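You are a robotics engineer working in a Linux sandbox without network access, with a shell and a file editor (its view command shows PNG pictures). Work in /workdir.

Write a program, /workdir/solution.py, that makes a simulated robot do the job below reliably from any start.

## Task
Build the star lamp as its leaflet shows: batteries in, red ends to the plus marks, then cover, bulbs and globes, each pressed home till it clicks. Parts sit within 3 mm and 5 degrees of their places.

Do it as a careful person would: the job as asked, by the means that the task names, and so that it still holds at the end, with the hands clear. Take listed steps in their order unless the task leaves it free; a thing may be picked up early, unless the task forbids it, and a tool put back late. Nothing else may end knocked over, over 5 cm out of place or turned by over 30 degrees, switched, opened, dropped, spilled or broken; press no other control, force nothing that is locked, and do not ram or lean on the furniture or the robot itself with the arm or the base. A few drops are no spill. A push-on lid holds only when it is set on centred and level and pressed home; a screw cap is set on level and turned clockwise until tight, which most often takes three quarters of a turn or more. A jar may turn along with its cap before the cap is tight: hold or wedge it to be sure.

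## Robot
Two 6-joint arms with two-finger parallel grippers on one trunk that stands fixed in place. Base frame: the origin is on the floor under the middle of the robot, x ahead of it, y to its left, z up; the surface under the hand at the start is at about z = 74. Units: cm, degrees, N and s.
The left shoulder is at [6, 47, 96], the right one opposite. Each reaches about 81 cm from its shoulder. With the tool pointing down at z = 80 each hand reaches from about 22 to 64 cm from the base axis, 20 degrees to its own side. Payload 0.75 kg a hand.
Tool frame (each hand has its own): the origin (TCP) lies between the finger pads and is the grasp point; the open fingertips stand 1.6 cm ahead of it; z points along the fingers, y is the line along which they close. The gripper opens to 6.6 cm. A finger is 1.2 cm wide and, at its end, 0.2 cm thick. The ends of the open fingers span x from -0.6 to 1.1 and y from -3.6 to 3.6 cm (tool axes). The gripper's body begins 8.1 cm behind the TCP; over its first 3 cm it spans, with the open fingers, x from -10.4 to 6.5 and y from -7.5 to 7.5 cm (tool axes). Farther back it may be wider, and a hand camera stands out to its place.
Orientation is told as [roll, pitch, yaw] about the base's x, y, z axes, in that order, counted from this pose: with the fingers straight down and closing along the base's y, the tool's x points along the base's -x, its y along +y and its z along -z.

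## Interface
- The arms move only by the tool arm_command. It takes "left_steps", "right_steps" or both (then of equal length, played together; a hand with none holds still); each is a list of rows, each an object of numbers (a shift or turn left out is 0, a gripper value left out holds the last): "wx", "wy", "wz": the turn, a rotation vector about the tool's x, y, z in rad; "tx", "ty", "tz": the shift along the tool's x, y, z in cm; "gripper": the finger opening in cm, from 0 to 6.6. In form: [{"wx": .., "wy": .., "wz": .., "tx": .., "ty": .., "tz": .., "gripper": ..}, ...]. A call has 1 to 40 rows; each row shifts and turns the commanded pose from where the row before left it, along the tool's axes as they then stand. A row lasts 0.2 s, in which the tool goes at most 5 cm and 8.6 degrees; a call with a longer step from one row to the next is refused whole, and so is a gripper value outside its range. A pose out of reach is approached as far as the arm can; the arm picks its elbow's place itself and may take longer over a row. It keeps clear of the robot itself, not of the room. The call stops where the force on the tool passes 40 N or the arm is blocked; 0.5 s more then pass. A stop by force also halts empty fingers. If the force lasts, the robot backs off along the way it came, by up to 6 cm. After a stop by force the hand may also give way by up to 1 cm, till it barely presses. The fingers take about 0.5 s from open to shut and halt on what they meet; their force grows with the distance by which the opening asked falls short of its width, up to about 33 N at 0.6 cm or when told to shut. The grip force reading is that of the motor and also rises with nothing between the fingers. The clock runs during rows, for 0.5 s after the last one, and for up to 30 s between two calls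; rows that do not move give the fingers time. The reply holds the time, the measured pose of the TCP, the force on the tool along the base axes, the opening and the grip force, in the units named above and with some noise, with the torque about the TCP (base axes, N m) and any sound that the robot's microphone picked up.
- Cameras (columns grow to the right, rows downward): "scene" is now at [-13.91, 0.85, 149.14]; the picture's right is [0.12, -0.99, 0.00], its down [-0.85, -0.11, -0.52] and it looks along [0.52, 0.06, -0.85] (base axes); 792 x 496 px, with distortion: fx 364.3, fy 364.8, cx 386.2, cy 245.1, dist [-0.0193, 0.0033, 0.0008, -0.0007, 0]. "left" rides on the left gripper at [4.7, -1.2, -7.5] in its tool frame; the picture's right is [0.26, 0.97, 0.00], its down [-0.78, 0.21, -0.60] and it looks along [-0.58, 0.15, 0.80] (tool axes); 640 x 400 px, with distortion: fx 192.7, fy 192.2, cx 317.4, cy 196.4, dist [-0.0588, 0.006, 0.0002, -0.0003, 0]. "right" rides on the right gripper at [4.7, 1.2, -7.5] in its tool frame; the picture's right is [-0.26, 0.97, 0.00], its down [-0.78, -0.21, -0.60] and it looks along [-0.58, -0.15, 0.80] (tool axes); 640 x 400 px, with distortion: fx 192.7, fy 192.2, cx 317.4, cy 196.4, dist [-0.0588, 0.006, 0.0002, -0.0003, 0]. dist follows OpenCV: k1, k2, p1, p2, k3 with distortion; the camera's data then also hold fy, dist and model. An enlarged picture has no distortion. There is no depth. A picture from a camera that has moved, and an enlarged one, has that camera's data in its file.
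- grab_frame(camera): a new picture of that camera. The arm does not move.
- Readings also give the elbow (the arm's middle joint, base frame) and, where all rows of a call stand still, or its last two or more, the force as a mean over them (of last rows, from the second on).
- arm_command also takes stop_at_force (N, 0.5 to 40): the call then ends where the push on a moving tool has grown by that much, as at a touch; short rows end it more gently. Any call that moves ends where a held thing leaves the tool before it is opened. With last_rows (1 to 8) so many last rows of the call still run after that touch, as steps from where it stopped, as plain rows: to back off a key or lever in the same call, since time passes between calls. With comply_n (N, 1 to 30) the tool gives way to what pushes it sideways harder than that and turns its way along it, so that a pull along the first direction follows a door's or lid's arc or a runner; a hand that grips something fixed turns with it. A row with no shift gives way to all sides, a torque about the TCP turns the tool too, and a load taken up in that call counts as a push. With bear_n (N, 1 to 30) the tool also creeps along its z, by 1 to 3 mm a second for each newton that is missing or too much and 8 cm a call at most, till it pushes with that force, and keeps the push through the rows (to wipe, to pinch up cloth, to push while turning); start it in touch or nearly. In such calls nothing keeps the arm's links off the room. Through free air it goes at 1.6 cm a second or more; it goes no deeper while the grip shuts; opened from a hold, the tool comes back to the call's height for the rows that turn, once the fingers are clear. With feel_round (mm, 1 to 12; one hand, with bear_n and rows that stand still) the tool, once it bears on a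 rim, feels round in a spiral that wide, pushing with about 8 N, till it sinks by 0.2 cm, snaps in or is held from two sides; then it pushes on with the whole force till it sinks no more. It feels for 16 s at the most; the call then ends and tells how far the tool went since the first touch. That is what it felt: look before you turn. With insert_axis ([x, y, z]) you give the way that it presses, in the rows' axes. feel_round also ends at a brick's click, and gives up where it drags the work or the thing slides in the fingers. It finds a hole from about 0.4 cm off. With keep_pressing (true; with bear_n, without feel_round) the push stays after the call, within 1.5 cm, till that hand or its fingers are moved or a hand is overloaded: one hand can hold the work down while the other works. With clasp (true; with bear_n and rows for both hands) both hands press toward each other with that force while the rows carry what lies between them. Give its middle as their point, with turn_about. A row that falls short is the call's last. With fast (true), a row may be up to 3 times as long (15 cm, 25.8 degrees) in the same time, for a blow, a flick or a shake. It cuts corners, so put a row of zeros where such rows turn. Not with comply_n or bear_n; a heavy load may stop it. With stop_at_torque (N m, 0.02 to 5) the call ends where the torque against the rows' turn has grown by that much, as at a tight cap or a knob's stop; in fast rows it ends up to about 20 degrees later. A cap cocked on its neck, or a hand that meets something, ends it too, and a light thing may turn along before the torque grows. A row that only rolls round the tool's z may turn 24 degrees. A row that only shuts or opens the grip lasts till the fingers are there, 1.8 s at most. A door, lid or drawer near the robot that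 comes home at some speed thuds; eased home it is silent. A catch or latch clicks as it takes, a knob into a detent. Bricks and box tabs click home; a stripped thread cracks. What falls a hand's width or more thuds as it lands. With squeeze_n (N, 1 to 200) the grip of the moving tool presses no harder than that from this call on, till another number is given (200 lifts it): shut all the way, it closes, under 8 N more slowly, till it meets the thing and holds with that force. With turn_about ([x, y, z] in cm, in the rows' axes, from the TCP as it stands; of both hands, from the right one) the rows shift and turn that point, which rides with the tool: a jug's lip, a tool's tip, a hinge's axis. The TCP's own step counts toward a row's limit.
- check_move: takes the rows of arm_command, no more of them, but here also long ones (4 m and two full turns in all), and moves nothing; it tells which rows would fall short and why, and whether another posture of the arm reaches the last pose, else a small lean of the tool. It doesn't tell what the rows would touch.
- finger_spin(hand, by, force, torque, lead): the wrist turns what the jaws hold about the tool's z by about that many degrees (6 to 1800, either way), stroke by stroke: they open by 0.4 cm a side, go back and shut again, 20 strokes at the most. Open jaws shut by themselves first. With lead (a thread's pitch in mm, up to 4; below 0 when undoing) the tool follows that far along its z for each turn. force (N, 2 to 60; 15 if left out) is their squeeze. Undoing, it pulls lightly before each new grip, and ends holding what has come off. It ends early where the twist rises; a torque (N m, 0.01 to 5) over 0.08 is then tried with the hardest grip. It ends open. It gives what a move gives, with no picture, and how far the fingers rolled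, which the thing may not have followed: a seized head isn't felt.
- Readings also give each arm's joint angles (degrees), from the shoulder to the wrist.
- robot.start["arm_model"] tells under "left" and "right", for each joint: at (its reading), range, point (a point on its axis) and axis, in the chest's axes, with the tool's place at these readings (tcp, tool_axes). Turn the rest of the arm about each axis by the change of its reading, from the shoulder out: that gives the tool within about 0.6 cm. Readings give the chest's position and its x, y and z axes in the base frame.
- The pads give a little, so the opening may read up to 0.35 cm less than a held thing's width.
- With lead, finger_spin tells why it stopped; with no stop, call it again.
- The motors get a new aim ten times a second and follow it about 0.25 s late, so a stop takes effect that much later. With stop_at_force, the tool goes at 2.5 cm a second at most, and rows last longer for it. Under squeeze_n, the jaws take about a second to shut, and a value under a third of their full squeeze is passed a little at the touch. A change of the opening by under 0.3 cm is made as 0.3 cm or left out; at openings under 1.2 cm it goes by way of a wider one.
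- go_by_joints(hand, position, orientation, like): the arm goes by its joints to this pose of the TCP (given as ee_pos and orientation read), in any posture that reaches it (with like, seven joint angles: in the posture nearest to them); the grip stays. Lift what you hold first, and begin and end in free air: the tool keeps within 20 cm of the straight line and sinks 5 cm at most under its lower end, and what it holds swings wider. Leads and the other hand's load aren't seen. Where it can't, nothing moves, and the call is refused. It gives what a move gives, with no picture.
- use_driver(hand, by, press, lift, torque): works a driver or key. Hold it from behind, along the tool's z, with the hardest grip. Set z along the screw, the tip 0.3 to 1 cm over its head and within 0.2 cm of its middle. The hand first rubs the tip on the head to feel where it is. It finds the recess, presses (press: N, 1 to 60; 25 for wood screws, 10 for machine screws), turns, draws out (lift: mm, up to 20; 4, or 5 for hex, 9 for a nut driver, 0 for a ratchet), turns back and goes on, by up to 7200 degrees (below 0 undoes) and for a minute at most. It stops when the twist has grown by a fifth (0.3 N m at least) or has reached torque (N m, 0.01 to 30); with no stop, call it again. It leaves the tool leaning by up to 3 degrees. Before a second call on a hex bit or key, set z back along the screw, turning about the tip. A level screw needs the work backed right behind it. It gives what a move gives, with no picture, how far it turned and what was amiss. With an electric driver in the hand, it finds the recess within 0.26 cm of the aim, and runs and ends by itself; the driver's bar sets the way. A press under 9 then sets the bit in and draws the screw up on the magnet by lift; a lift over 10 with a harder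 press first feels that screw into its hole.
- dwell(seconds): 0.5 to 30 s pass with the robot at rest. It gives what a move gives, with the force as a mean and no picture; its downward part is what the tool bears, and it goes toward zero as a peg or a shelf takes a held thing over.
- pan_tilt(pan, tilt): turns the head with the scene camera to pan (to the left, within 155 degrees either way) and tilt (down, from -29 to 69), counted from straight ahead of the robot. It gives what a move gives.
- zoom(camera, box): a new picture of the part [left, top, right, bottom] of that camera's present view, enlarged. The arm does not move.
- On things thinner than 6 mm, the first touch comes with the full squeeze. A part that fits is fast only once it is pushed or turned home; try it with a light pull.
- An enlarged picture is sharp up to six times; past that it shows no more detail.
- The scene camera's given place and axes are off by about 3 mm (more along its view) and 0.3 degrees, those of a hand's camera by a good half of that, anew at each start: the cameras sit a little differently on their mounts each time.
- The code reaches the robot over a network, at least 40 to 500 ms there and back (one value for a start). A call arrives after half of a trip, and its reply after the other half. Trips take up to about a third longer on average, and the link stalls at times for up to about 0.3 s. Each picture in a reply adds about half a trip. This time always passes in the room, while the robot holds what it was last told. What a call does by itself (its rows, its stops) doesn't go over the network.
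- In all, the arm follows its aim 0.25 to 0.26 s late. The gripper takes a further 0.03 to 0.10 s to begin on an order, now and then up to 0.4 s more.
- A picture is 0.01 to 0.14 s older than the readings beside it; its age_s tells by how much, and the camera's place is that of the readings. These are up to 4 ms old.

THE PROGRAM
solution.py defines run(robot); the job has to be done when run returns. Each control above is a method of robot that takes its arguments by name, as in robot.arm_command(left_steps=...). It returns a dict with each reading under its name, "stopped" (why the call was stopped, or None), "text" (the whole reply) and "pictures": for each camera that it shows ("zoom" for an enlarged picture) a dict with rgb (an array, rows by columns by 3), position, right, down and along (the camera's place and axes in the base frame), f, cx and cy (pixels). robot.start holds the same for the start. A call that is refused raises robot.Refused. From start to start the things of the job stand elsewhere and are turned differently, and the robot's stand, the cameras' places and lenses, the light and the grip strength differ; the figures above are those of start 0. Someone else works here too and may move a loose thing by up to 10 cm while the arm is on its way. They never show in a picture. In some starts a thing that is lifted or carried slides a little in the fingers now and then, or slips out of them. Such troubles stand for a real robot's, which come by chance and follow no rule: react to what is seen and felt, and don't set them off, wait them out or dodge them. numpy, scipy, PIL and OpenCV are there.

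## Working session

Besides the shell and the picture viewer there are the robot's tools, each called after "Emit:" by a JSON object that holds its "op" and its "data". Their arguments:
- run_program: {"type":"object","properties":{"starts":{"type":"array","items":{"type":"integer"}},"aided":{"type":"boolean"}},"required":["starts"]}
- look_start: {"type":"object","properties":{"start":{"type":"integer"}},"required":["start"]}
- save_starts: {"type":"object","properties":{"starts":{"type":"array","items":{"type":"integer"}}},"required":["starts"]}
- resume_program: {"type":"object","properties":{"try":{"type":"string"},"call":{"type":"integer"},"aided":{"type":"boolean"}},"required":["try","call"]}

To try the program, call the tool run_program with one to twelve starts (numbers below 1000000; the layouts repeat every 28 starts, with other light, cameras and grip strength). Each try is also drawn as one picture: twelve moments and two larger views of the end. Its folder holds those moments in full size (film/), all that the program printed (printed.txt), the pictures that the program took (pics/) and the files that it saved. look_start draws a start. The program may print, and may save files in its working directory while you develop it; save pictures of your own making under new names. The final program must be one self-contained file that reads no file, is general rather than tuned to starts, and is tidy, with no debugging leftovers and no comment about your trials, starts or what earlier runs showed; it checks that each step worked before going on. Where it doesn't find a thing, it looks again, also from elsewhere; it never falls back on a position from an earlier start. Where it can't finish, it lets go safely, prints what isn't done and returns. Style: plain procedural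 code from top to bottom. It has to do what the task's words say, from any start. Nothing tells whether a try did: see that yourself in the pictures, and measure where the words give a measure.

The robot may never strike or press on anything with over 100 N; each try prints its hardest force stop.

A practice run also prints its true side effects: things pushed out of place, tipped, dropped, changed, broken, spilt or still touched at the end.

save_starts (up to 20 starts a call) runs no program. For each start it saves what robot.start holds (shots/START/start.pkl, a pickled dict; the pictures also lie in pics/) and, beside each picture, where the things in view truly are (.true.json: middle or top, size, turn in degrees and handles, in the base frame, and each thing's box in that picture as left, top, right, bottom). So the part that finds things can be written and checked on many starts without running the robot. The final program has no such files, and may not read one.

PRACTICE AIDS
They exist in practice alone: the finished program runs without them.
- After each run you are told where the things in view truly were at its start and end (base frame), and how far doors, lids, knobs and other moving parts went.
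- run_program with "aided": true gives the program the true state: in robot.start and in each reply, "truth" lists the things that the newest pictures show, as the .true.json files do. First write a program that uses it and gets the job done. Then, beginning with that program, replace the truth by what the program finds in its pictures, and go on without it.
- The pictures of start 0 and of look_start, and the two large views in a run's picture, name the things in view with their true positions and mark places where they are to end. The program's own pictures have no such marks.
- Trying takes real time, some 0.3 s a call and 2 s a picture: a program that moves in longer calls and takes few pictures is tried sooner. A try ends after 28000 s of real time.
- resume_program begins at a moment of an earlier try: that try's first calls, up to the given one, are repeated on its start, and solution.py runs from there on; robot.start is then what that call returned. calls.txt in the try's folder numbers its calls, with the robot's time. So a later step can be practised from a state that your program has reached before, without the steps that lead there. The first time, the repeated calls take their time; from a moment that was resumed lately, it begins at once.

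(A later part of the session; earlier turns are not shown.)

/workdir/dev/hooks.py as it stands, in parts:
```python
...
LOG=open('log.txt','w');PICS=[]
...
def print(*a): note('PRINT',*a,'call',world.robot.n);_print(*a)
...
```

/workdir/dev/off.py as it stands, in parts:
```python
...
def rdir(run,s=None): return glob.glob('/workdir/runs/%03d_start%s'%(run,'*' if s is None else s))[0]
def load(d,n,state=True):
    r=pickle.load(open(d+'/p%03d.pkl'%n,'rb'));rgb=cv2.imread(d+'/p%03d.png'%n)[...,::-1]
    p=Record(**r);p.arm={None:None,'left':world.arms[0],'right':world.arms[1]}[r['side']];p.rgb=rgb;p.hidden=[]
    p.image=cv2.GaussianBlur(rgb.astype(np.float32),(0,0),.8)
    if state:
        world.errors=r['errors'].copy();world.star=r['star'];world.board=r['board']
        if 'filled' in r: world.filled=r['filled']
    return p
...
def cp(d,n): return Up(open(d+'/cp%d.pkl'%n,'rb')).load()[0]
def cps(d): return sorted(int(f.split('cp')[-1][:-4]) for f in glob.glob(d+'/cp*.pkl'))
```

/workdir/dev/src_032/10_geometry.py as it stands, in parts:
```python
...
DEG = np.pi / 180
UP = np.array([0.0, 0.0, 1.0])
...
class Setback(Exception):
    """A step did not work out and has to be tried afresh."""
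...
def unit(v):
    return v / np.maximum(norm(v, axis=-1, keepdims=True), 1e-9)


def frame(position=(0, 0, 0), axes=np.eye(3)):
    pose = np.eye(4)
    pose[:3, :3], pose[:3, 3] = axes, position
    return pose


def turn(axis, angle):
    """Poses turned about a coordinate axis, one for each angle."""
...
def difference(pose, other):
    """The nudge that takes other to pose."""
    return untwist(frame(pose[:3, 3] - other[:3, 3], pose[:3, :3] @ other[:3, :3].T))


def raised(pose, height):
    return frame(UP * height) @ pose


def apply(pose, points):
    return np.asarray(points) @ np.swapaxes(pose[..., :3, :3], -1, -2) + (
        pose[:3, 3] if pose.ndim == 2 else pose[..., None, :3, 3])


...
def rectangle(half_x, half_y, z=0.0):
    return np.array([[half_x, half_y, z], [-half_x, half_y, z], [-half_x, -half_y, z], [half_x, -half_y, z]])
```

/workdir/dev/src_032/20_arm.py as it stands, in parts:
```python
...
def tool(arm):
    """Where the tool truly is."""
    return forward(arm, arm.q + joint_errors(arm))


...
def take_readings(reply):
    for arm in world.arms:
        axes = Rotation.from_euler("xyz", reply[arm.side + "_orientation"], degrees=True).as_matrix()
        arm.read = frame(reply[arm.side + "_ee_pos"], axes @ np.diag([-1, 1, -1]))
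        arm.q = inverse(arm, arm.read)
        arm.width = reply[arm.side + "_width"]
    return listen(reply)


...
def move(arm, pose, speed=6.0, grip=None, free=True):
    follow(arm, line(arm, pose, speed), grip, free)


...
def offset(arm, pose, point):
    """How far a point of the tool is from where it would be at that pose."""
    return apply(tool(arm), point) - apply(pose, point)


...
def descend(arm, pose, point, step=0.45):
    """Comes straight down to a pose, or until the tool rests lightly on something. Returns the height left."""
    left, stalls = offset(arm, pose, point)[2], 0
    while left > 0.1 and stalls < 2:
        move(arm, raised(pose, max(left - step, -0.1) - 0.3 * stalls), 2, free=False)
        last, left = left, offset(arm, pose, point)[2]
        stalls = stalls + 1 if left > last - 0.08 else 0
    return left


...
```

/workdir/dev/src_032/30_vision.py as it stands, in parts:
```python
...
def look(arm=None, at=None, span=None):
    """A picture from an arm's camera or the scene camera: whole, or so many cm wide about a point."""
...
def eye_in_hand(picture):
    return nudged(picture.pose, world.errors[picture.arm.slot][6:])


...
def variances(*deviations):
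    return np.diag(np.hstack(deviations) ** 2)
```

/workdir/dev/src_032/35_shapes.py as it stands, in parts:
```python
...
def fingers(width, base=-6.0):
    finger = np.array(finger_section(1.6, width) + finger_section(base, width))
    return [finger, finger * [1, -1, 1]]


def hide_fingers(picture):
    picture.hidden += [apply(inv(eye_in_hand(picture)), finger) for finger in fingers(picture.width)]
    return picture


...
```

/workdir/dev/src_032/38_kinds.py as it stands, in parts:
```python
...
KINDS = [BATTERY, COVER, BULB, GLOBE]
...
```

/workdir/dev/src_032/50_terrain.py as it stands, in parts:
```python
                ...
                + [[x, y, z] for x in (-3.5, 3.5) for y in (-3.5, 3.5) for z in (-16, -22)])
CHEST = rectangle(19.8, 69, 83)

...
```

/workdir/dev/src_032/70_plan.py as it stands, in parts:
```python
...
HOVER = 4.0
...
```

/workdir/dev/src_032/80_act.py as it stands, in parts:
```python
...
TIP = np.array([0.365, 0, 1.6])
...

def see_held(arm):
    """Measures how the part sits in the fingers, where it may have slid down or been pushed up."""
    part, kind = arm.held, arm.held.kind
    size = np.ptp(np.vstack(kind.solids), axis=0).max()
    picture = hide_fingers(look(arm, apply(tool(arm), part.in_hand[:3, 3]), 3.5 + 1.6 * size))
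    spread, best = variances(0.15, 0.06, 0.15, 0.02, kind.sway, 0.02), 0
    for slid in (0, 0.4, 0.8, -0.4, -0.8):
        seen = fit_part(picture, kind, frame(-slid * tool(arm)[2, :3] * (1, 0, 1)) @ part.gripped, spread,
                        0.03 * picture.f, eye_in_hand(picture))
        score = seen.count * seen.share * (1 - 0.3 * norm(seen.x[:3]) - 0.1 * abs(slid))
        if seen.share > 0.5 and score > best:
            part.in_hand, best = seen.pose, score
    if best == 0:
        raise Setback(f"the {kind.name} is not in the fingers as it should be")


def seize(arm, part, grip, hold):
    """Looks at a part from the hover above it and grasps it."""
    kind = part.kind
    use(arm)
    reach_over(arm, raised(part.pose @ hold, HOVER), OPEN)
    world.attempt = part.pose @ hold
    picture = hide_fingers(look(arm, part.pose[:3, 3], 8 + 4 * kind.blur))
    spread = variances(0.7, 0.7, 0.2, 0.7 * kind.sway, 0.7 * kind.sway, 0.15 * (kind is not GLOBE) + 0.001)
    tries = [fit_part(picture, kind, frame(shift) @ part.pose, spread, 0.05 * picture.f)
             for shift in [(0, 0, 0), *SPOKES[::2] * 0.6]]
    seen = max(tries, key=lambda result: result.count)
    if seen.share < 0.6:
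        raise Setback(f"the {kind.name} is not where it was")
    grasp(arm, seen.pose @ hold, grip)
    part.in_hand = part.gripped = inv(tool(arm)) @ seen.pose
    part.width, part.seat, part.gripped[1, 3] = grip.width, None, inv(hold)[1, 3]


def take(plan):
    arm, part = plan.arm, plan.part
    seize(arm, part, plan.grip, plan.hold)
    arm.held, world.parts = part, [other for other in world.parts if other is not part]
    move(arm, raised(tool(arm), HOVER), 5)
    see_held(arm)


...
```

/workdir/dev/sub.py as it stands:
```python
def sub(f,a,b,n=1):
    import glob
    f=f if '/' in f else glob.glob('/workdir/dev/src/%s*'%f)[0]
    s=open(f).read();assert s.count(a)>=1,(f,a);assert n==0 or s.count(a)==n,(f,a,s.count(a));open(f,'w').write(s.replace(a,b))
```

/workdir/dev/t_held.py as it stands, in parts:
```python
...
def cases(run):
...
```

View /workdir/pics/a.png

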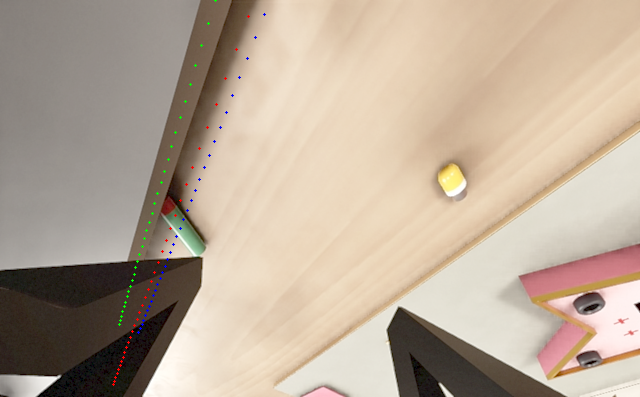

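```bash
cd /workdir; cat > /tmp/e.py <<'EOF'
exec(open('/workdir/dev/sub.py').read())
sub('20','''        arm.width = reply[arm.side + "_width"]
''','''        arm.width, arm.push = reply[arm.side + "_width"], reply[arm.side + "_force"][2]
''')
sub('20','''    left, stalls = offset(arm, pose, point)[2], 0
    while left > 0.1 and stalls < 2:
        move(arm, raised(pose, max(left - step, -0.1) - 0.3 * stalls), 2, free=False)''','''    left, idle, stalls = offset(arm, pose, point)[2], max(arm.push, 2), 0
    while left > 0.1 and stalls < 4 and arm.push < idle + 7 - stalls * (2 if left < 1.1 else 4.5):
        move(arm, raised(pose, max(left - step, -0.1) - 0.2 * stalls), 2, free=False)''')
s=open('dev/src/80_act.py').read()
a=s.index('def see_held');b=s.index('def seize')
s=s[:a]+'''def see_held(arm, part, play=0.1):
    """Measures how the part sits in the fingers, and tells whether it has stayed about as it was.

    A picture tells little about depth, so that is kept unless the part has plainly slid or swivelled.
    """
    kind, before = part.kind, part.in_hand
    size = np.ptp(np.vstack(kind.solids), axis=0).max()
    picture = hide_fingers(look(arm, apply(tool(arm), before[:3, 3]), 3.5 + 1.6 * size))
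    camera, down = eye_in_hand(picture), -tool(arm)[2, :3] * (1, 0, 1)
    spread = variances([0.2] * 3, 0.02, kind.sway, 0.02)
    slid = [frame(down * way) @ before for way in (0, 0.5, 1.0, -0.5)]
    swivelled = [frame(TIP) @ turn(1, way * kind.sway) @ frame(-TIP) @ before for way in (3, -3, 6, -6)]
    moved = max((fit_part(picture, kind, pose, spread, 0.03 * picture.f, camera) for pose in slid + swivelled),
                key=lambda seen: seen.count * seen.share)
    sight = unit(before[:3, 3] - camera[:3, 3])
    spread[:3, :3] -= 0.99 * 0.2 ** 2 * np.outer(sight, sight)
    kept = fit_part(picture, kind, before, spread, 0.03 * picture.f, camera)
    stayed = kept.count * kept.share > 0.6 * moved.count * moved.share and norm(kept.x[:3]) < 1.5 * play
    seen = kept if stayed else moved
    if seen.share < 0.4:
        raise Setback(f"the {kind.name} is not in the fingers as it should be")
    part.in_hand = seen.pose
    return stayed


'''+s[b:]
open('dev/src/80_act.py','w').write(s)
sub('80','''    part.in_hand = part.gripped = inv(tool(arm)) @ seen.pose
    part.width, part.seat, part.gripped[1, 3] = grip.width, None, inv(hold)[1, 3]
''','''    part.width, part.seat, part.in_hand = grip.width, None, inv(tool(arm)) @ seen.pose
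    part.in_hand[1, 3] = inv(hold)[1, 3]
''')
sub('80','''    move(arm, raised(tool(arm), HOVER), 5)
    see_held(arm)''','''    move(arm, raised(tool(arm), HOVER), 5)
    see_held(arm, part, 0.25)''')
sub('85','    see_held(arm)\n','    see_held(arm, part)\n')
sub('50','CHEST = rectangle(19.8, 69, 83)','CHEST = rectangle(18.2, 69, 83)')
EOF
python /tmp/e.py; cat > /tmp/t.py <<'EOF'
import sys;sys.argv=['',32];exec(open('/workdir/dev/t_held.py').read().split("if __name__")[0])
_fp=fit_part;LOG=[]
def fit_part(*a): r=_fp(*a);LOG.append(r);return r
rat={k.name:[] for k in KINDS}
for c in cases(32):
    part=Record(kind=c.kind,in_hand=c.gripped)
    for i,play in((0,.25),(1,.1)):
        p=load(c.d,c.pics[i]);p.arm.q=p.q;look=lambda *a:p;LOG.clear();b=part.in_hand
        st=see_held(p.arm,part,play);k=LOG[-1];m=max(LOG[:-1],key=lambda s:s.count*s.share);r=k.count*k.share/(m.count*m.share);rat[c.kind.name].append((r,norm(k.x[:3])*(1-i),k.share))
        if not st or r<.7: print(c.d[-2:],c.kind.name,c.res,c.pics[i],i,st,'%.2f'%r,k.count,'%.2f'%k.share,k.x[:3],m.count,'%.2f'%m.share,difference(m.pose,b)/[1,1,1,DEG,DEG,DEG])
for k,v in rat.items(): print(k,np.percentile(v,[0,10,50,90,100],axis=0).T.round(2).tolist())
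EOF
python /tmp/t.py | sed -E 's/ +/ /g'
```

```text
30 globe OK 87 1 False 0.36 31 0.57 [ 0.01 -0.03 0.01] 52 0.95 [-0.05 -0.01 0.14 -0.04 -0. -0.05]
30 globe OK 92 1 False 0.51 36 0.69 [-0. 0. 0.01] 51 0.96 [-0.03 -0.01 0.1 0.05 -0. -0.05]
30 globe OK 96 0 True 0.67 46 0.82 [ 0.24 -0. 0.14] 56 1.00 [ 0.22 0.01 0.21 -0.04 -0.01 0.05]
30 globe OK 97 1 False 0.56 39 0.70 [-0.01 0. -0. ] 52 0.93 [-0.03 0.01 0.08 -0.07 -1.71 0.08]
30 globe OK 102 1 True 0.68 43 0.78 [0. 0. 0.01] 52 0.95 [-0.02 0.02 0.08 -0.06 -0. 0.07]
31 battery RESTS 33 0 False 0.55 39 0.75 [-0.04 0.01 -0.02] 53 1.00 [ 0.07 0.04 -0.19 -0.34 -0.96 0.54]
31 bulb OK 46 1 True 0.67 23 0.61 [0. 0. 0.] 28 0.74 [ 0.15 0.04 -0.05 -0.1 7.64 -0.13]
31 globe OK 117 0 False 0.26 27 0.50 [-0.03 -0.01 -0.01] 53 0.96 [-0.07 0.01 0.12 0.09 -0.01 -0.05]
31 globe OK 118 1 False 0.59 37 0.69 [-0.01 -0.01 -0.01] 48 0.89 [ 0.02 -0.01 -0.09 0.02 -0. -0.12]
31 globe RESTS 122 0 False 0.30 29 0.55 [-0.02 -0.01 -0.01] 53 1.00 [-0.06 0.01 0.16 0.01 -0.01 0.06]
31 globe RESTS 123 1 True 0.61 39 0.74 [-0.01 0. -0. ] 50 0.94 [-0.03 0.01 0.07 -0.02 -0.86 0.03]
31 globe OK 129 0 True 0.66 39 0.75 [-0.06 0.06 -0.02] 48 0.92 [-0.1 0.05 0.1 0.05 1.72 -0.08]
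32 battery MISS 53 0 False 0.57 44 0.73 [0.1 0.05 0.03] 58 0.98 [ 0.13 0.02 -0.16 -0.1 -1.11 0.5 ]
32 battery MISS 53 0 False 0.57 44 0.73 [0.1 0.05 0.03] 58 0.98 [ 0.13 0.02 -0.16 -0.1 -1.11 0.5 ]
32 battery MISS 53 0 False 0.57 44 0.73 [0.1 0.05 0.03] 58 0.98 [ 0.13 0.02 -0.16 -0.1 -1.11 0.5 ]
32 battery MISS 53 0 False 0.57 44 0.73 [0.1 0.05 0.03] 58 0.98 [ 0.13 0.02 -0.16 -0.1 -1.11 0.5 ]
32 battery RESTS 53 0 False 0.57 44 0.73 [0.1 0.05 0.03] 58 0.98 [ 0.13 0.02 -0.16 -0.1 -1.11 0.5 ]
32 battery RESTS 66 1 False 0.83 41 0.69 [-0.15 -0. -0.06] 45 0.76 [-0.07 -0.05 -0.24 0.08 8.04 -0.42]
33 globe OK 92 0 False 0.58 40 0.75 [0.12 0. 0.06] 53 0.98 [ 0.09 0.01 0.17 -0. 0.86 -0.06]
35 bulb OK 55 1 True 0.62 26 0.62 [-0.04 0.03 -0.03] 33 0.79 [ 0.04 -0. -0.16 -0.19 -1.71 -0.18]
35 globe OK 84 0 True 0.66 43 0.78 [0.15 0.02 0.08] 53 0.96 [0.14 0.03 0.13 0. 0.86 0.05]
35 globe OK 90 1 False 0.40 34 0.61 [-0. 0. 0.] 54 0.96 [-0.04 -0. 0.13 -0.05 -0. 0.05]
35 globe RESTS 95 1 False 0.90 53 0.93 [0.25 0.02 0.12] 56 0.98 [ 0.27 0.02 0.06 0.03 -0.01 -0.08]
35 globe OK 101 0 False 0.44 36 0.65 [0.13 0.03 0.06] 54 0.98 [0.1 0.05 0.18 0. 0. 0.08]
44 cover RESTS 37 1 False 0.60 40 0.52 [0.01 0.03 0.01] 52 0.67 [-0.01 0. 0.09 -0.49 1.29 2.53]
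44 globe OK 91 1 False 0.54 37 0.65 [ 0.11 -0.03 0.06] 51 0.86 [ 0.09 -0.01 0.14 -0.01 -0.01 -0.01]
44 globe OK 95 0 False 0.59 38 0.69 [0. 0.03 0.01] 50 0.89 [-0.03 0.01 0.12 -0.02 0. 0.03]
44 globe OK 96 1 False 0.01 4 0.07 [ 0. -0.2 -0.03] 42 0.86 [-0.38 0.01 -0.16 -0.03 -0. 0.05]
45 battery MISS 34 1 True 0.63 34 0.62 [-0. 0.01 0. ] 43 0.78 [-0.2 -0.05 0.27 -0.04 -0.77 0.13]
45 bulb OK 65 0 True 0.68 31 0.82 [-0.12 0.03 -0.05] 39 0.95 [-0.28 -0. 0.23 -0.12 -2.16 -0.08]
45 globe OK 99 0 True 0.65 41 0.76 [0.02 0.06 0.03] 51 0.94 [-0.01 0.05 0.1 -0.02 0. 0.03]
47 battery OK 34 0 False 0.50 38 0.69 [0.14 0.03 0.06] 54 0.96 [ 0.19 -0. -0.13 -0.11 -0.39 0.45]
battery [[0.5, 0.57, 0.86, 1.0, 1.06], [0.0, 0.0, 0.0, 0.12, 0.16], [0.62, 0.68, 0.75, 0.98, 1.0]]
cover [[0.6, 0.74, 0.85, 0.97, 1.0], [0.0, 0.0, 0.01, 0.08, 0.14], [0.52, 0.74, 0.84, 0.93, 0.94]]
bulb [[0.62, 0.8, 0.94, 1.03, 1.09], [0.0, 0.0, 0.01, 0.11, 0.22], [0.61, 0.78, 0.92, 1.0, 1.0]]
globe [[0.01, 0.5, 0.92, 1.0, 1.04], [0.0, 0.0, 0.01, 0.17, 0.28], [0.07, 0.65, 0.87, 0.96, 1.0]]
```

```bash
cd /workdir; cat > /tmp/e.py <<'EOF'
exec(open('/workdir/dev/sub.py').read())
s=open('dev/src/80_act.py').read()
a=s.index('def see_held');b=s.index('def seize')
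s=s[:a]+'''def see_held(arm, part, play=0.15):
    """Measures how the part sits in the fingers. Returns how far it has swivelled there.

    A picture tells little about depth, so that is mostly kept unless the part has shifted by more than the play.
    """
    kind, before = part.kind, part.in_hand
    size = np.ptp(np.vstack(kind.solids), axis=0).max()
    picture = hide_fingers(look(arm, apply(tool(arm), before[:3, 3]), 3.5 + 1.6 * size))
    camera, down = eye_in_hand(picture), -tool(arm)[2, :3] * (1, 0, 1)
    starts = [frame(down * way) @ before for way in (0, 0.5, 1.0, -0.5)]
    starts += [frame(TIP) @ turn(1, way * kind.sway) @ frame(-TIP) @ before for way in (3, -3, 6, -6)]
    tries = [fit_part(picture, kind, pose, variances(0.2, 0.06, 0.2, 0.02, kind.sway, 0.02), 0.03 * picture.f, camera)
             for pose in starts]
    seen = max(tries, key=lambda result: result.count * result.share * (1.25 if result is tries[0] else 1))
    if seen.share < 0.45:
        raise Setback(f"the {kind.name} is not in the fingers as it should be")
    change, sight = difference(seen.pose, before), unit(seen.pose[:3, 3] - camera[:3, 3])
    deeper = change[:3] @ sight
    slid = norm(change[:3] - deeper * sight) > play or abs(deeper) > 0.5
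    part.in_hand = seen.pose if slid else frame(-0.7 * deeper * sight) @ seen.pose
    return abs(change[4])


'''+s[b:]
open('dev/src/80_act.py','w').write(s)
sub('80','see_held(arm, part, 0.25)','see_held(arm, part, 0.35)')
EOF
python /tmp/e.py; cat > /tmp/t.py <<'EOF'
import sys;sys.argv=['',32];exec(open('/workdir/dev/t_held.py').read().split("if __name__")[0])
R={k.name:[] for k in KINDS};t0=time.time();C=cases(32)
for c in C:
    part=Record(kind=c.kind,in_hand=c.gripped);k=c.kind
    for i,play in((0,.35),(1,.15)):
        p=load(c.d,c.pics[i]);p.arm.q=p.q;look=lambda *a:p;b=part.in_hand
        sw=see_held(p.arm,part,play)
        if sw>4*DEG: print(c.d[-2:],c.kind.name,c.res,c.pics[i],i,difference(part.in_hand,b)/[1,1,1,DEG,DEG,DEG])
    h=part.in_hand;lead=(c.T@h)[:3,3]+k.lead*(c.T@h)[:3,2]-(c.H[:3,3]+k.lead*UP);fw=unit(np.cross(c.T[:3,1],UP)[:2])
    if c.res=='OK': R[k.name].append([lead[:2]@fw,lead[:2]@c.T[:2,1],lead[2]])
for n in R: print(n,'mean',np.mean(R[n],0),'sd',np.std(R[n],0))
print(time.time()-t0,len(C))
# in-bay pictures
for s,n in((17,58),(5,81),(17,30),(5,29)):
  try:
    d=rdir(27,s);p=load(d,n);w=cp(d,max(c for c in cps(d) if c<p.call));part=[a for a in w['arms'] if a.held][0].held;p.arm.q=p.q;look=lambda *a:p
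    print(s,n,part.kind.name,see_held(p.arm,part)/DEG)
  except Exception as e: print(s,n,repr(e))
EOF
python /tmp/t.py | sed -E 's/ +/ /g'; grep -n -A2 "INSERT battery True" runs/027_start*/log.txt | grep fit | cut -c1-70
```

```text
31 bulb OK 46 1 [ 0.11 0.05 0.02 -0.05 7.87 -0.06]
31 bulb MISS 98 1 [-0.04 -0. -0.04 -0.02 -4.77 -0.01]
31 bulb OK 108 1 [-0.07 0. -0.05 -0.26 -4.7 -0.25]
32 battery MISS 63 1 [-0.05 0.01 -0.11 0.12 7.68 -0.45]
32 battery RESTS 66 1 [-0.02 -0.06 -0.34 0.07 7.84 -0.29]
44 battery OK 25 1 [-0.05 0.01 -0.02 0.44 -8.61 -1.38]
45 battery RESTS 25 1 [-0.01 0. 0.04 0.35 -8.53 -1.13]
45 bulb OK 73 1 [ 0.05 -0.04 0.04 0.04 4.52 0.01]
battery mean [0.03 0.03 0.22] sd [0.09 0.09 0.09]
cover mean [0.01 0.03 0.01] sd [0.06 0.03 0.02]
bulb mean [-0.06 0.02 0.09] sd [0.08 0.06 0.15]
globe mean [-0.02 -0.02 0.08] sd [0.09 0.06 0.17]
21.498061895370483 98
17 58 battery 1.690253806010705
5 81 battery 0.22292660231765646
17 30 battery 0.3916067331693588
5 29 battery 0.34332655282939506
runs/027_start16/log.txt-31-  120  fit p27 battery 51 0.94 [ 0.   -0.0
runs/027_start16/log.txt-89-  250  fit p56 battery 30 0.54 [ 0.01 -0. 
runs/027_start17/log.txt-37-  184  fit p34 battery 51 0.94 [-0.04 -0.0
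runs/027_start17/log.txt-76-  342  fit p58 battery 42 0.75 [ 0.08  0.0
runs/027_start19/log.txt-46-  225  fit p43 battery 25 0.48 [-0.05 -0. 
runs/027_start19/log.txt-72-  301  fit p53 battery 42 0.75 [-0.    0.0
runs/027_start3/log.txt-35-  145  fit p31 battery 54 0.96 [-0.06 -0.04
runs/027_start3/log.txt-89-  225  fit p49 battery 29 0.52 [-0.    0.  
runs/027_start5/log.txt-204-  415  fit p81 battery 24 0.45 [ 0.06  0.0
runs/027_start5/log.txt-239-  505  fit p96 battery 38 0.69 [-0.01  0.0
runs/027_start5/log.txt-437-  828  fit p155 battery 29 0.54 [ 0.    0.
```

```bash
cd /workdir; ls dev dev/src; wc -l dev/src/*.py; cat dev/src/10_geometry.py dev/src/20_arm.py
```

```text
dev:
base.py
build.sh
calib_data.py
hooks.py
kin.py
layouts.pkl
lg.sh
mont.py
off.py
plot.py
src
src_025
src_027
src_032
sub.py
t_desc.py
t_held.py
t_plan.py
t_steps.py
t_survey.py
vis.py

dev/src:
10_geometry.py
20_arm.py
30_vision.py
35_shapes.py
38_kinds.py
50_terrain.py
60_star.py
62_survey.py
70_plan.py
80_act.py
85_fit.py
90_main.py
   86 dev/src/10_geometry.py
  171 dev/src/20_arm.py
  184 dev/src/30_vision.py
  106 dev/src/35_shapes.py
  114 dev/src/38_kinds.py
  103 dev/src/50_terrain.py
  139 dev/src/60_star.py
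  159 dev/src/62_survey.py
  121 dev/src/70_plan.py
  139 dev/src/80_act.py
   86 dev/src/85_fit.py
   95 dev/src/90_main.py
 1503 total
"""Builds the star lamp: batteries, cover, bulbs and globes, each pressed home.

Lengths are in cm, forces in N, angles in radians; poses are 4x4 matrices in the base frame.
"""
import re
from types import SimpleNamespace as Record

import cv2
import numpy as np
from numpy.linalg import inv, norm
from scipy.optimize import linprog
from scipy.spatial.transform import Rotation

DEG = np.pi / 180
UP = np.array([0.0, 0.0, 1.0])
world = Record()


class Setback(Exception):
    """A step did not work out and has to be tried afresh."""


# ---------------------------------------------------------------- geometry

def unit(v):
    return v / np.maximum(norm(v, axis=-1, keepdims=True), 1e-9)


def frame(position=(0, 0, 0), axes=np.eye(3)):
    pose = np.eye(4)
    pose[:3, :3], pose[:3, 3] = axes, position
    return pose


def turn(axis, angle):
    """Poses turned about a coordinate axis, one for each angle."""
    pose = np.tile(np.eye(4), np.shape(angle) + (1, 1))
    i, j = (axis + 1) % 3, (axis + 2) % 3
    pose[..., i, i] = pose[..., j, j] = np.cos(angle)
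    pose[..., j, i], pose[..., i, j] = np.sin(angle), -np.sin(angle)
    return pose


def twist(x):
    return frame(x[:3], cv2.Rodrigues(np.array(x[3:6], float))[0])


def untwist(pose):
    return np.r_[pose[:3, 3], Rotation.from_matrix(pose[:3, :3]).as_rotvec()]


def nudged(pose, x):
    """The pose shifted and turned about its own origin, along the outer axes."""
    return frame(pose[:3, 3] + x[:3], twist(x)[:3, :3] @ pose[:3, :3])


def difference(pose, other):
    """The nudge that takes other to pose."""
    return untwist(frame(pose[:3, 3] - other[:3, 3], pose[:3, :3] @ other[:3, :3].T))


def raised(pose, height):
    return frame(UP * height) @ pose


def apply(pose, points):
    return np.asarray(points) @ np.swapaxes(pose[..., :3, :3], -1, -2) + (
        pose[:3, 3] if pose.ndim == 2 else pose[..., None, :3, 3])


def slope(function, x, step=1e-5):
    """The Jacobian of a function at x."""
    value = function(x)
    return np.stack([(function(x + h) - value) / step for h in np.eye(len(x)) * step], -1)


def lathe(profile, count=32):
    """Points on a body of revolution about z, given as (radius, height) pairs."""
    angles = np.arange(count) * 2 * np.pi / count
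    return np.array([[r * np.cos(a), r * np.sin(a), z] for r, z in profile for a in angles])


def rectangle(half_x, half_y, z=0.0):
    return np.array([[half_x, half_y, z], [-half_x, half_y, z], [-half_x, -half_y, z], [half_x, -half_y, z]])


# ---------------------------------------------------------------- arms

LINKS = [(2, (0, 0, 0)), (1, (5.955, 0, 30)), (1, (0, 0, 30)), (2, (0, 0, 0)), (1, (0, 0, 0)), (2, (0, 0, 19.97))]
LOWEST = np.array([-165, -60, 24, -160, 10, -165]) * DEG
HIGHEST = np.array([165, 66, 160, 160, 118, 165]) * DEG
STIFFNESS = np.array([15000, 26500, 22700, 4500, 3700, 1040])      # N cm per radian
REVERSAL = np.array([0.06, 0.15, 0.1, 0.2, 0.2, 0.3]) * DEG       # a step this big takes up a joint's friction
SHOULDER = np.eye(6)[1]
OPEN = 6.6


def joint_frames(arm, q):
    """The frames of the six joints, then that of the tool."""
    pose, frames = frame(arm.shoulder), []
    for (axis, link), angle in zip(LINKS, np.moveaxis(q, -1, 0)):
        frames.append(pose @ turn(axis, angle))
        pose = frames[-1] @ frame(link)
    return frames + [pose]


def forward(arm, q):
    return joint_frames(arm, q)[-1]


def inverse(arm, pose):
    """Joint angles for tool poses; NaN where they are out of reach."""
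    upper, bend = np.hypot(5.955, 30), np.arctan2(5.955, 30)
    wrist = pose[..., :3, 3] - pose[..., :3, 2] * LINKS[5][1][2] - arm.shoulder
    radius, span = norm(wrist[..., :2], axis=-1), norm(wrist, axis=-1)
    with np.errstate(invalid="ignore"):
        lift = np.arccos((upper ** 2 + span ** 2 - 900) / (2 * upper * span))
        fold = np.arccos((upper ** 2 + 900 - span ** 2) / (60 * upper))
    waist = np.arctan2(wrist[..., 1], wrist[..., 0])
    shoulder, elbow = np.arctan2(radius, wrist[..., 2]) - lift - bend, np.pi - fold + bend
    m = turn(1, -shoulder - elbow) @ turn(2, -waist) @ pose
    return np.stack([waist, shoulder, elbow, np.arctan2(m[..., 1, 2], m[..., 0, 2]),
                     np.arccos(np.clip(m[..., 2, 2], -1, 1)), np.arctan2(m[..., 2, 1], -m[..., 2, 0])], -1)


def joint_errors(arm):
    return world.errors[arm.slot][:6]


def tool(arm):
    """Where the tool truly is."""
    return forward(arm, arm.q + joint_errors(arm))


def joints_for(arm, pose):
    return inverse(arm, pose) - joint_errors(arm)


def take_readings(reply):
    for arm in world.arms:
        axes = Rotation.from_euler("xyz", reply[arm.side + "_orientation"], degrees=True).as_matrix()
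        arm.read = frame(reply[arm.side + "_ee_pos"], axes @ np.diag([-1, 1, -1]))
        arm.q = inverse(arm, arm.read)
        arm.width, arm.push = reply[arm.side + "_width"], reply[arm.side + "_force"][2]
    return listen(reply)


def friction(arm, q):
    """How far each joint's aim leads it: the middle and the half width of its dead band."""
    reach = norm(forward(arm, q)[:2, 3] - arm.shoulder[:2])
    middle = np.array([0, 0.65 - 0.021 * reach, 0, 0, 0, 0]) * DEG
    return middle + arm.bias, np.array([0.14, 0.75 + 0.008 * reach, 0.3, 0.2, 0.25, 0.2]) * DEG


def send(arm, aims, grip=None):
    """Plays a list of joint aims, a row each, or several where the step is too long for one."""
    rows, last = [], forward(arm, arm.aim)
    for pose in forward(arm, np.array(aims)):
        whole = difference(pose, last)
        count = int(max(norm(whole[:3]) / 4.8, norm(whole[3:]) / 0.145)) + 1
        for _ in range(count):
            step = last[:3, :3].T @ whole.reshape(2, 3).T / count
            rows.append(dict(zip(("tx", "ty", "tz", "wx", "wy", "wz"), step.T.ravel().round(6).tolist())))
            last = nudged(last, whole / count)
    if grip is not None:
        rows[0]["gripper"] = float(grip)
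    for first in range(0, len(rows), 40):
        reply = take_readings(world.robot.arm_command(**{arm.side + "_steps": rows[first:first + 40]}))
        if reply["stopped"]:
            arm.aim = arm.q
            raise Setback(f"the {arm.side} arm was stopped: {reply['stopped']}")
    arm.aim = aims[-1]


def follow(arm, path, grip=None, free=True):
    """Moves along joint angles, leading each joint by its friction, which is learnt in free air."""
    start = last = arm.q
    middle, band = friction(arm, start)
    way, aims = np.clip((arm.aim - start - middle) / band, -1, 1), []
    for q in path:
        way = np.clip(way + (q - last) / REVERSAL, -1, 1)
        middle, band = friction(arm, q)
        aims.append(q + middle + way * band)
        last = q
    send(arm, aims + 2 * aims[-1:], grip)
    if free:
        miss = arm.aim - arm.q - middle
        sliding = (np.abs(way) == 1) & (np.abs(arm.q - start) > REVERSAL)
        miss -= np.where(sliding, way * band, np.clip(miss, -band, band))
        if np.abs(miss).max() > 5 * DEG:
            arm.aim, arm.bias = arm.q, np.zeros(6)
            raise Setback(f"the {arm.side} arm fell short of its aim")
        arm.bias = np.clip(arm.bias + 0.7 * miss, -4 * DEG, 4 * DEG)


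def eased(count):
    """Shares of a way that begin and end slowly."""
    share = np.arange(1, count + 1) / count
    return share - 0.11 * np.sin(2 * np.pi * share)


def sweep(arm, first, last, pace=1.0):
    """Rows from one set of joint angles to another."""
    poses = forward(arm, np.linspace(first, last, 9))
    steps = np.array([difference(b, a) for a, b in zip(poses, poses[1:])])
    rows = max(norm(steps[:, :3], axis=1).sum() / 3.2, norm(steps[:, 3:], axis=1).sum() / 0.11) / pace
    return [first + (last - first) * share for share in eased(int(rows) + 2)]


def line(arm, pose, speed):
    """Rows along the straight line to a pose, at about that many cm a second."""
    start = tool(arm)
    whole = difference(pose, start)
    count = int(max(norm(whole[:3]), 10 * norm(whole[3:])) / speed / 0.2) + 1
    path = joints_for(arm, np.array([nudged(start, whole * share) for share in eased(count)]))
    if not (np.abs(np.diff(np.vstack([arm.q, path]), axis=0)) < 0.6).all():
        raise Setback("a straight move is out of reach")
    return list(path)


def move(arm, pose, speed=6.0, grip=None, free=True):
    follow(arm, line(arm, pose, speed), grip, free)


def set_fingers(arm, opening):
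    send(arm, [arm.aim], opening)


def offset(arm, pose, point):
    """How far a point of the tool is from where it would be at that pose."""
    return apply(tool(arm), point) - apply(pose, point)


def line_up(arm, pose, point, within):
    """Comes down to a pose in short steps, and again, until a point of the tool is that near to plumb over it."""
    for height in (1.0, 0.6, 0.25, 0, 0.7, 0.3, 0, 0.7, 0.3, 0):
        move(arm, raised(pose, height), 3)
        if height < 0.4 and norm(offset(arm, pose, point)[:2]) < within:
            break


def descend(arm, pose, point, step=0.45):
    """Comes straight down to a pose, or until the tool rests lightly on something. Returns the height left."""
    left, idle, stalls = offset(arm, pose, point)[2], max(arm.push, 2), 0
    while left > 0.1 and stalls < 4 and arm.push < idle + 7 - stalls * (2 if left < 1.1 else 4.5):
        move(arm, raised(pose, max(left - step, -0.1) - 0.2 * stalls), 2, free=False)
        last, left = left, offset(arm, pose, point)[2]
        stalls = stalls + 1 if left > last - 0.08 else 0
    return left


def lean_on(arm, posture, point, force):
    """Presses straight down at a point of the tool: the shoulder pushes, and the other joints keep that posture."""
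    levers = slope(lambda q: apply(forward(arm, q), point)[2], posture)
    middle, band = friction(arm, posture)
    aim = posture + middle - force * levers / STIFFNESS + SHOULDER * (arm.q - posture + band * (force > 0))
    send(arm, [arm.aim + (aim - arm.aim) * share for share in eased(3)])
```

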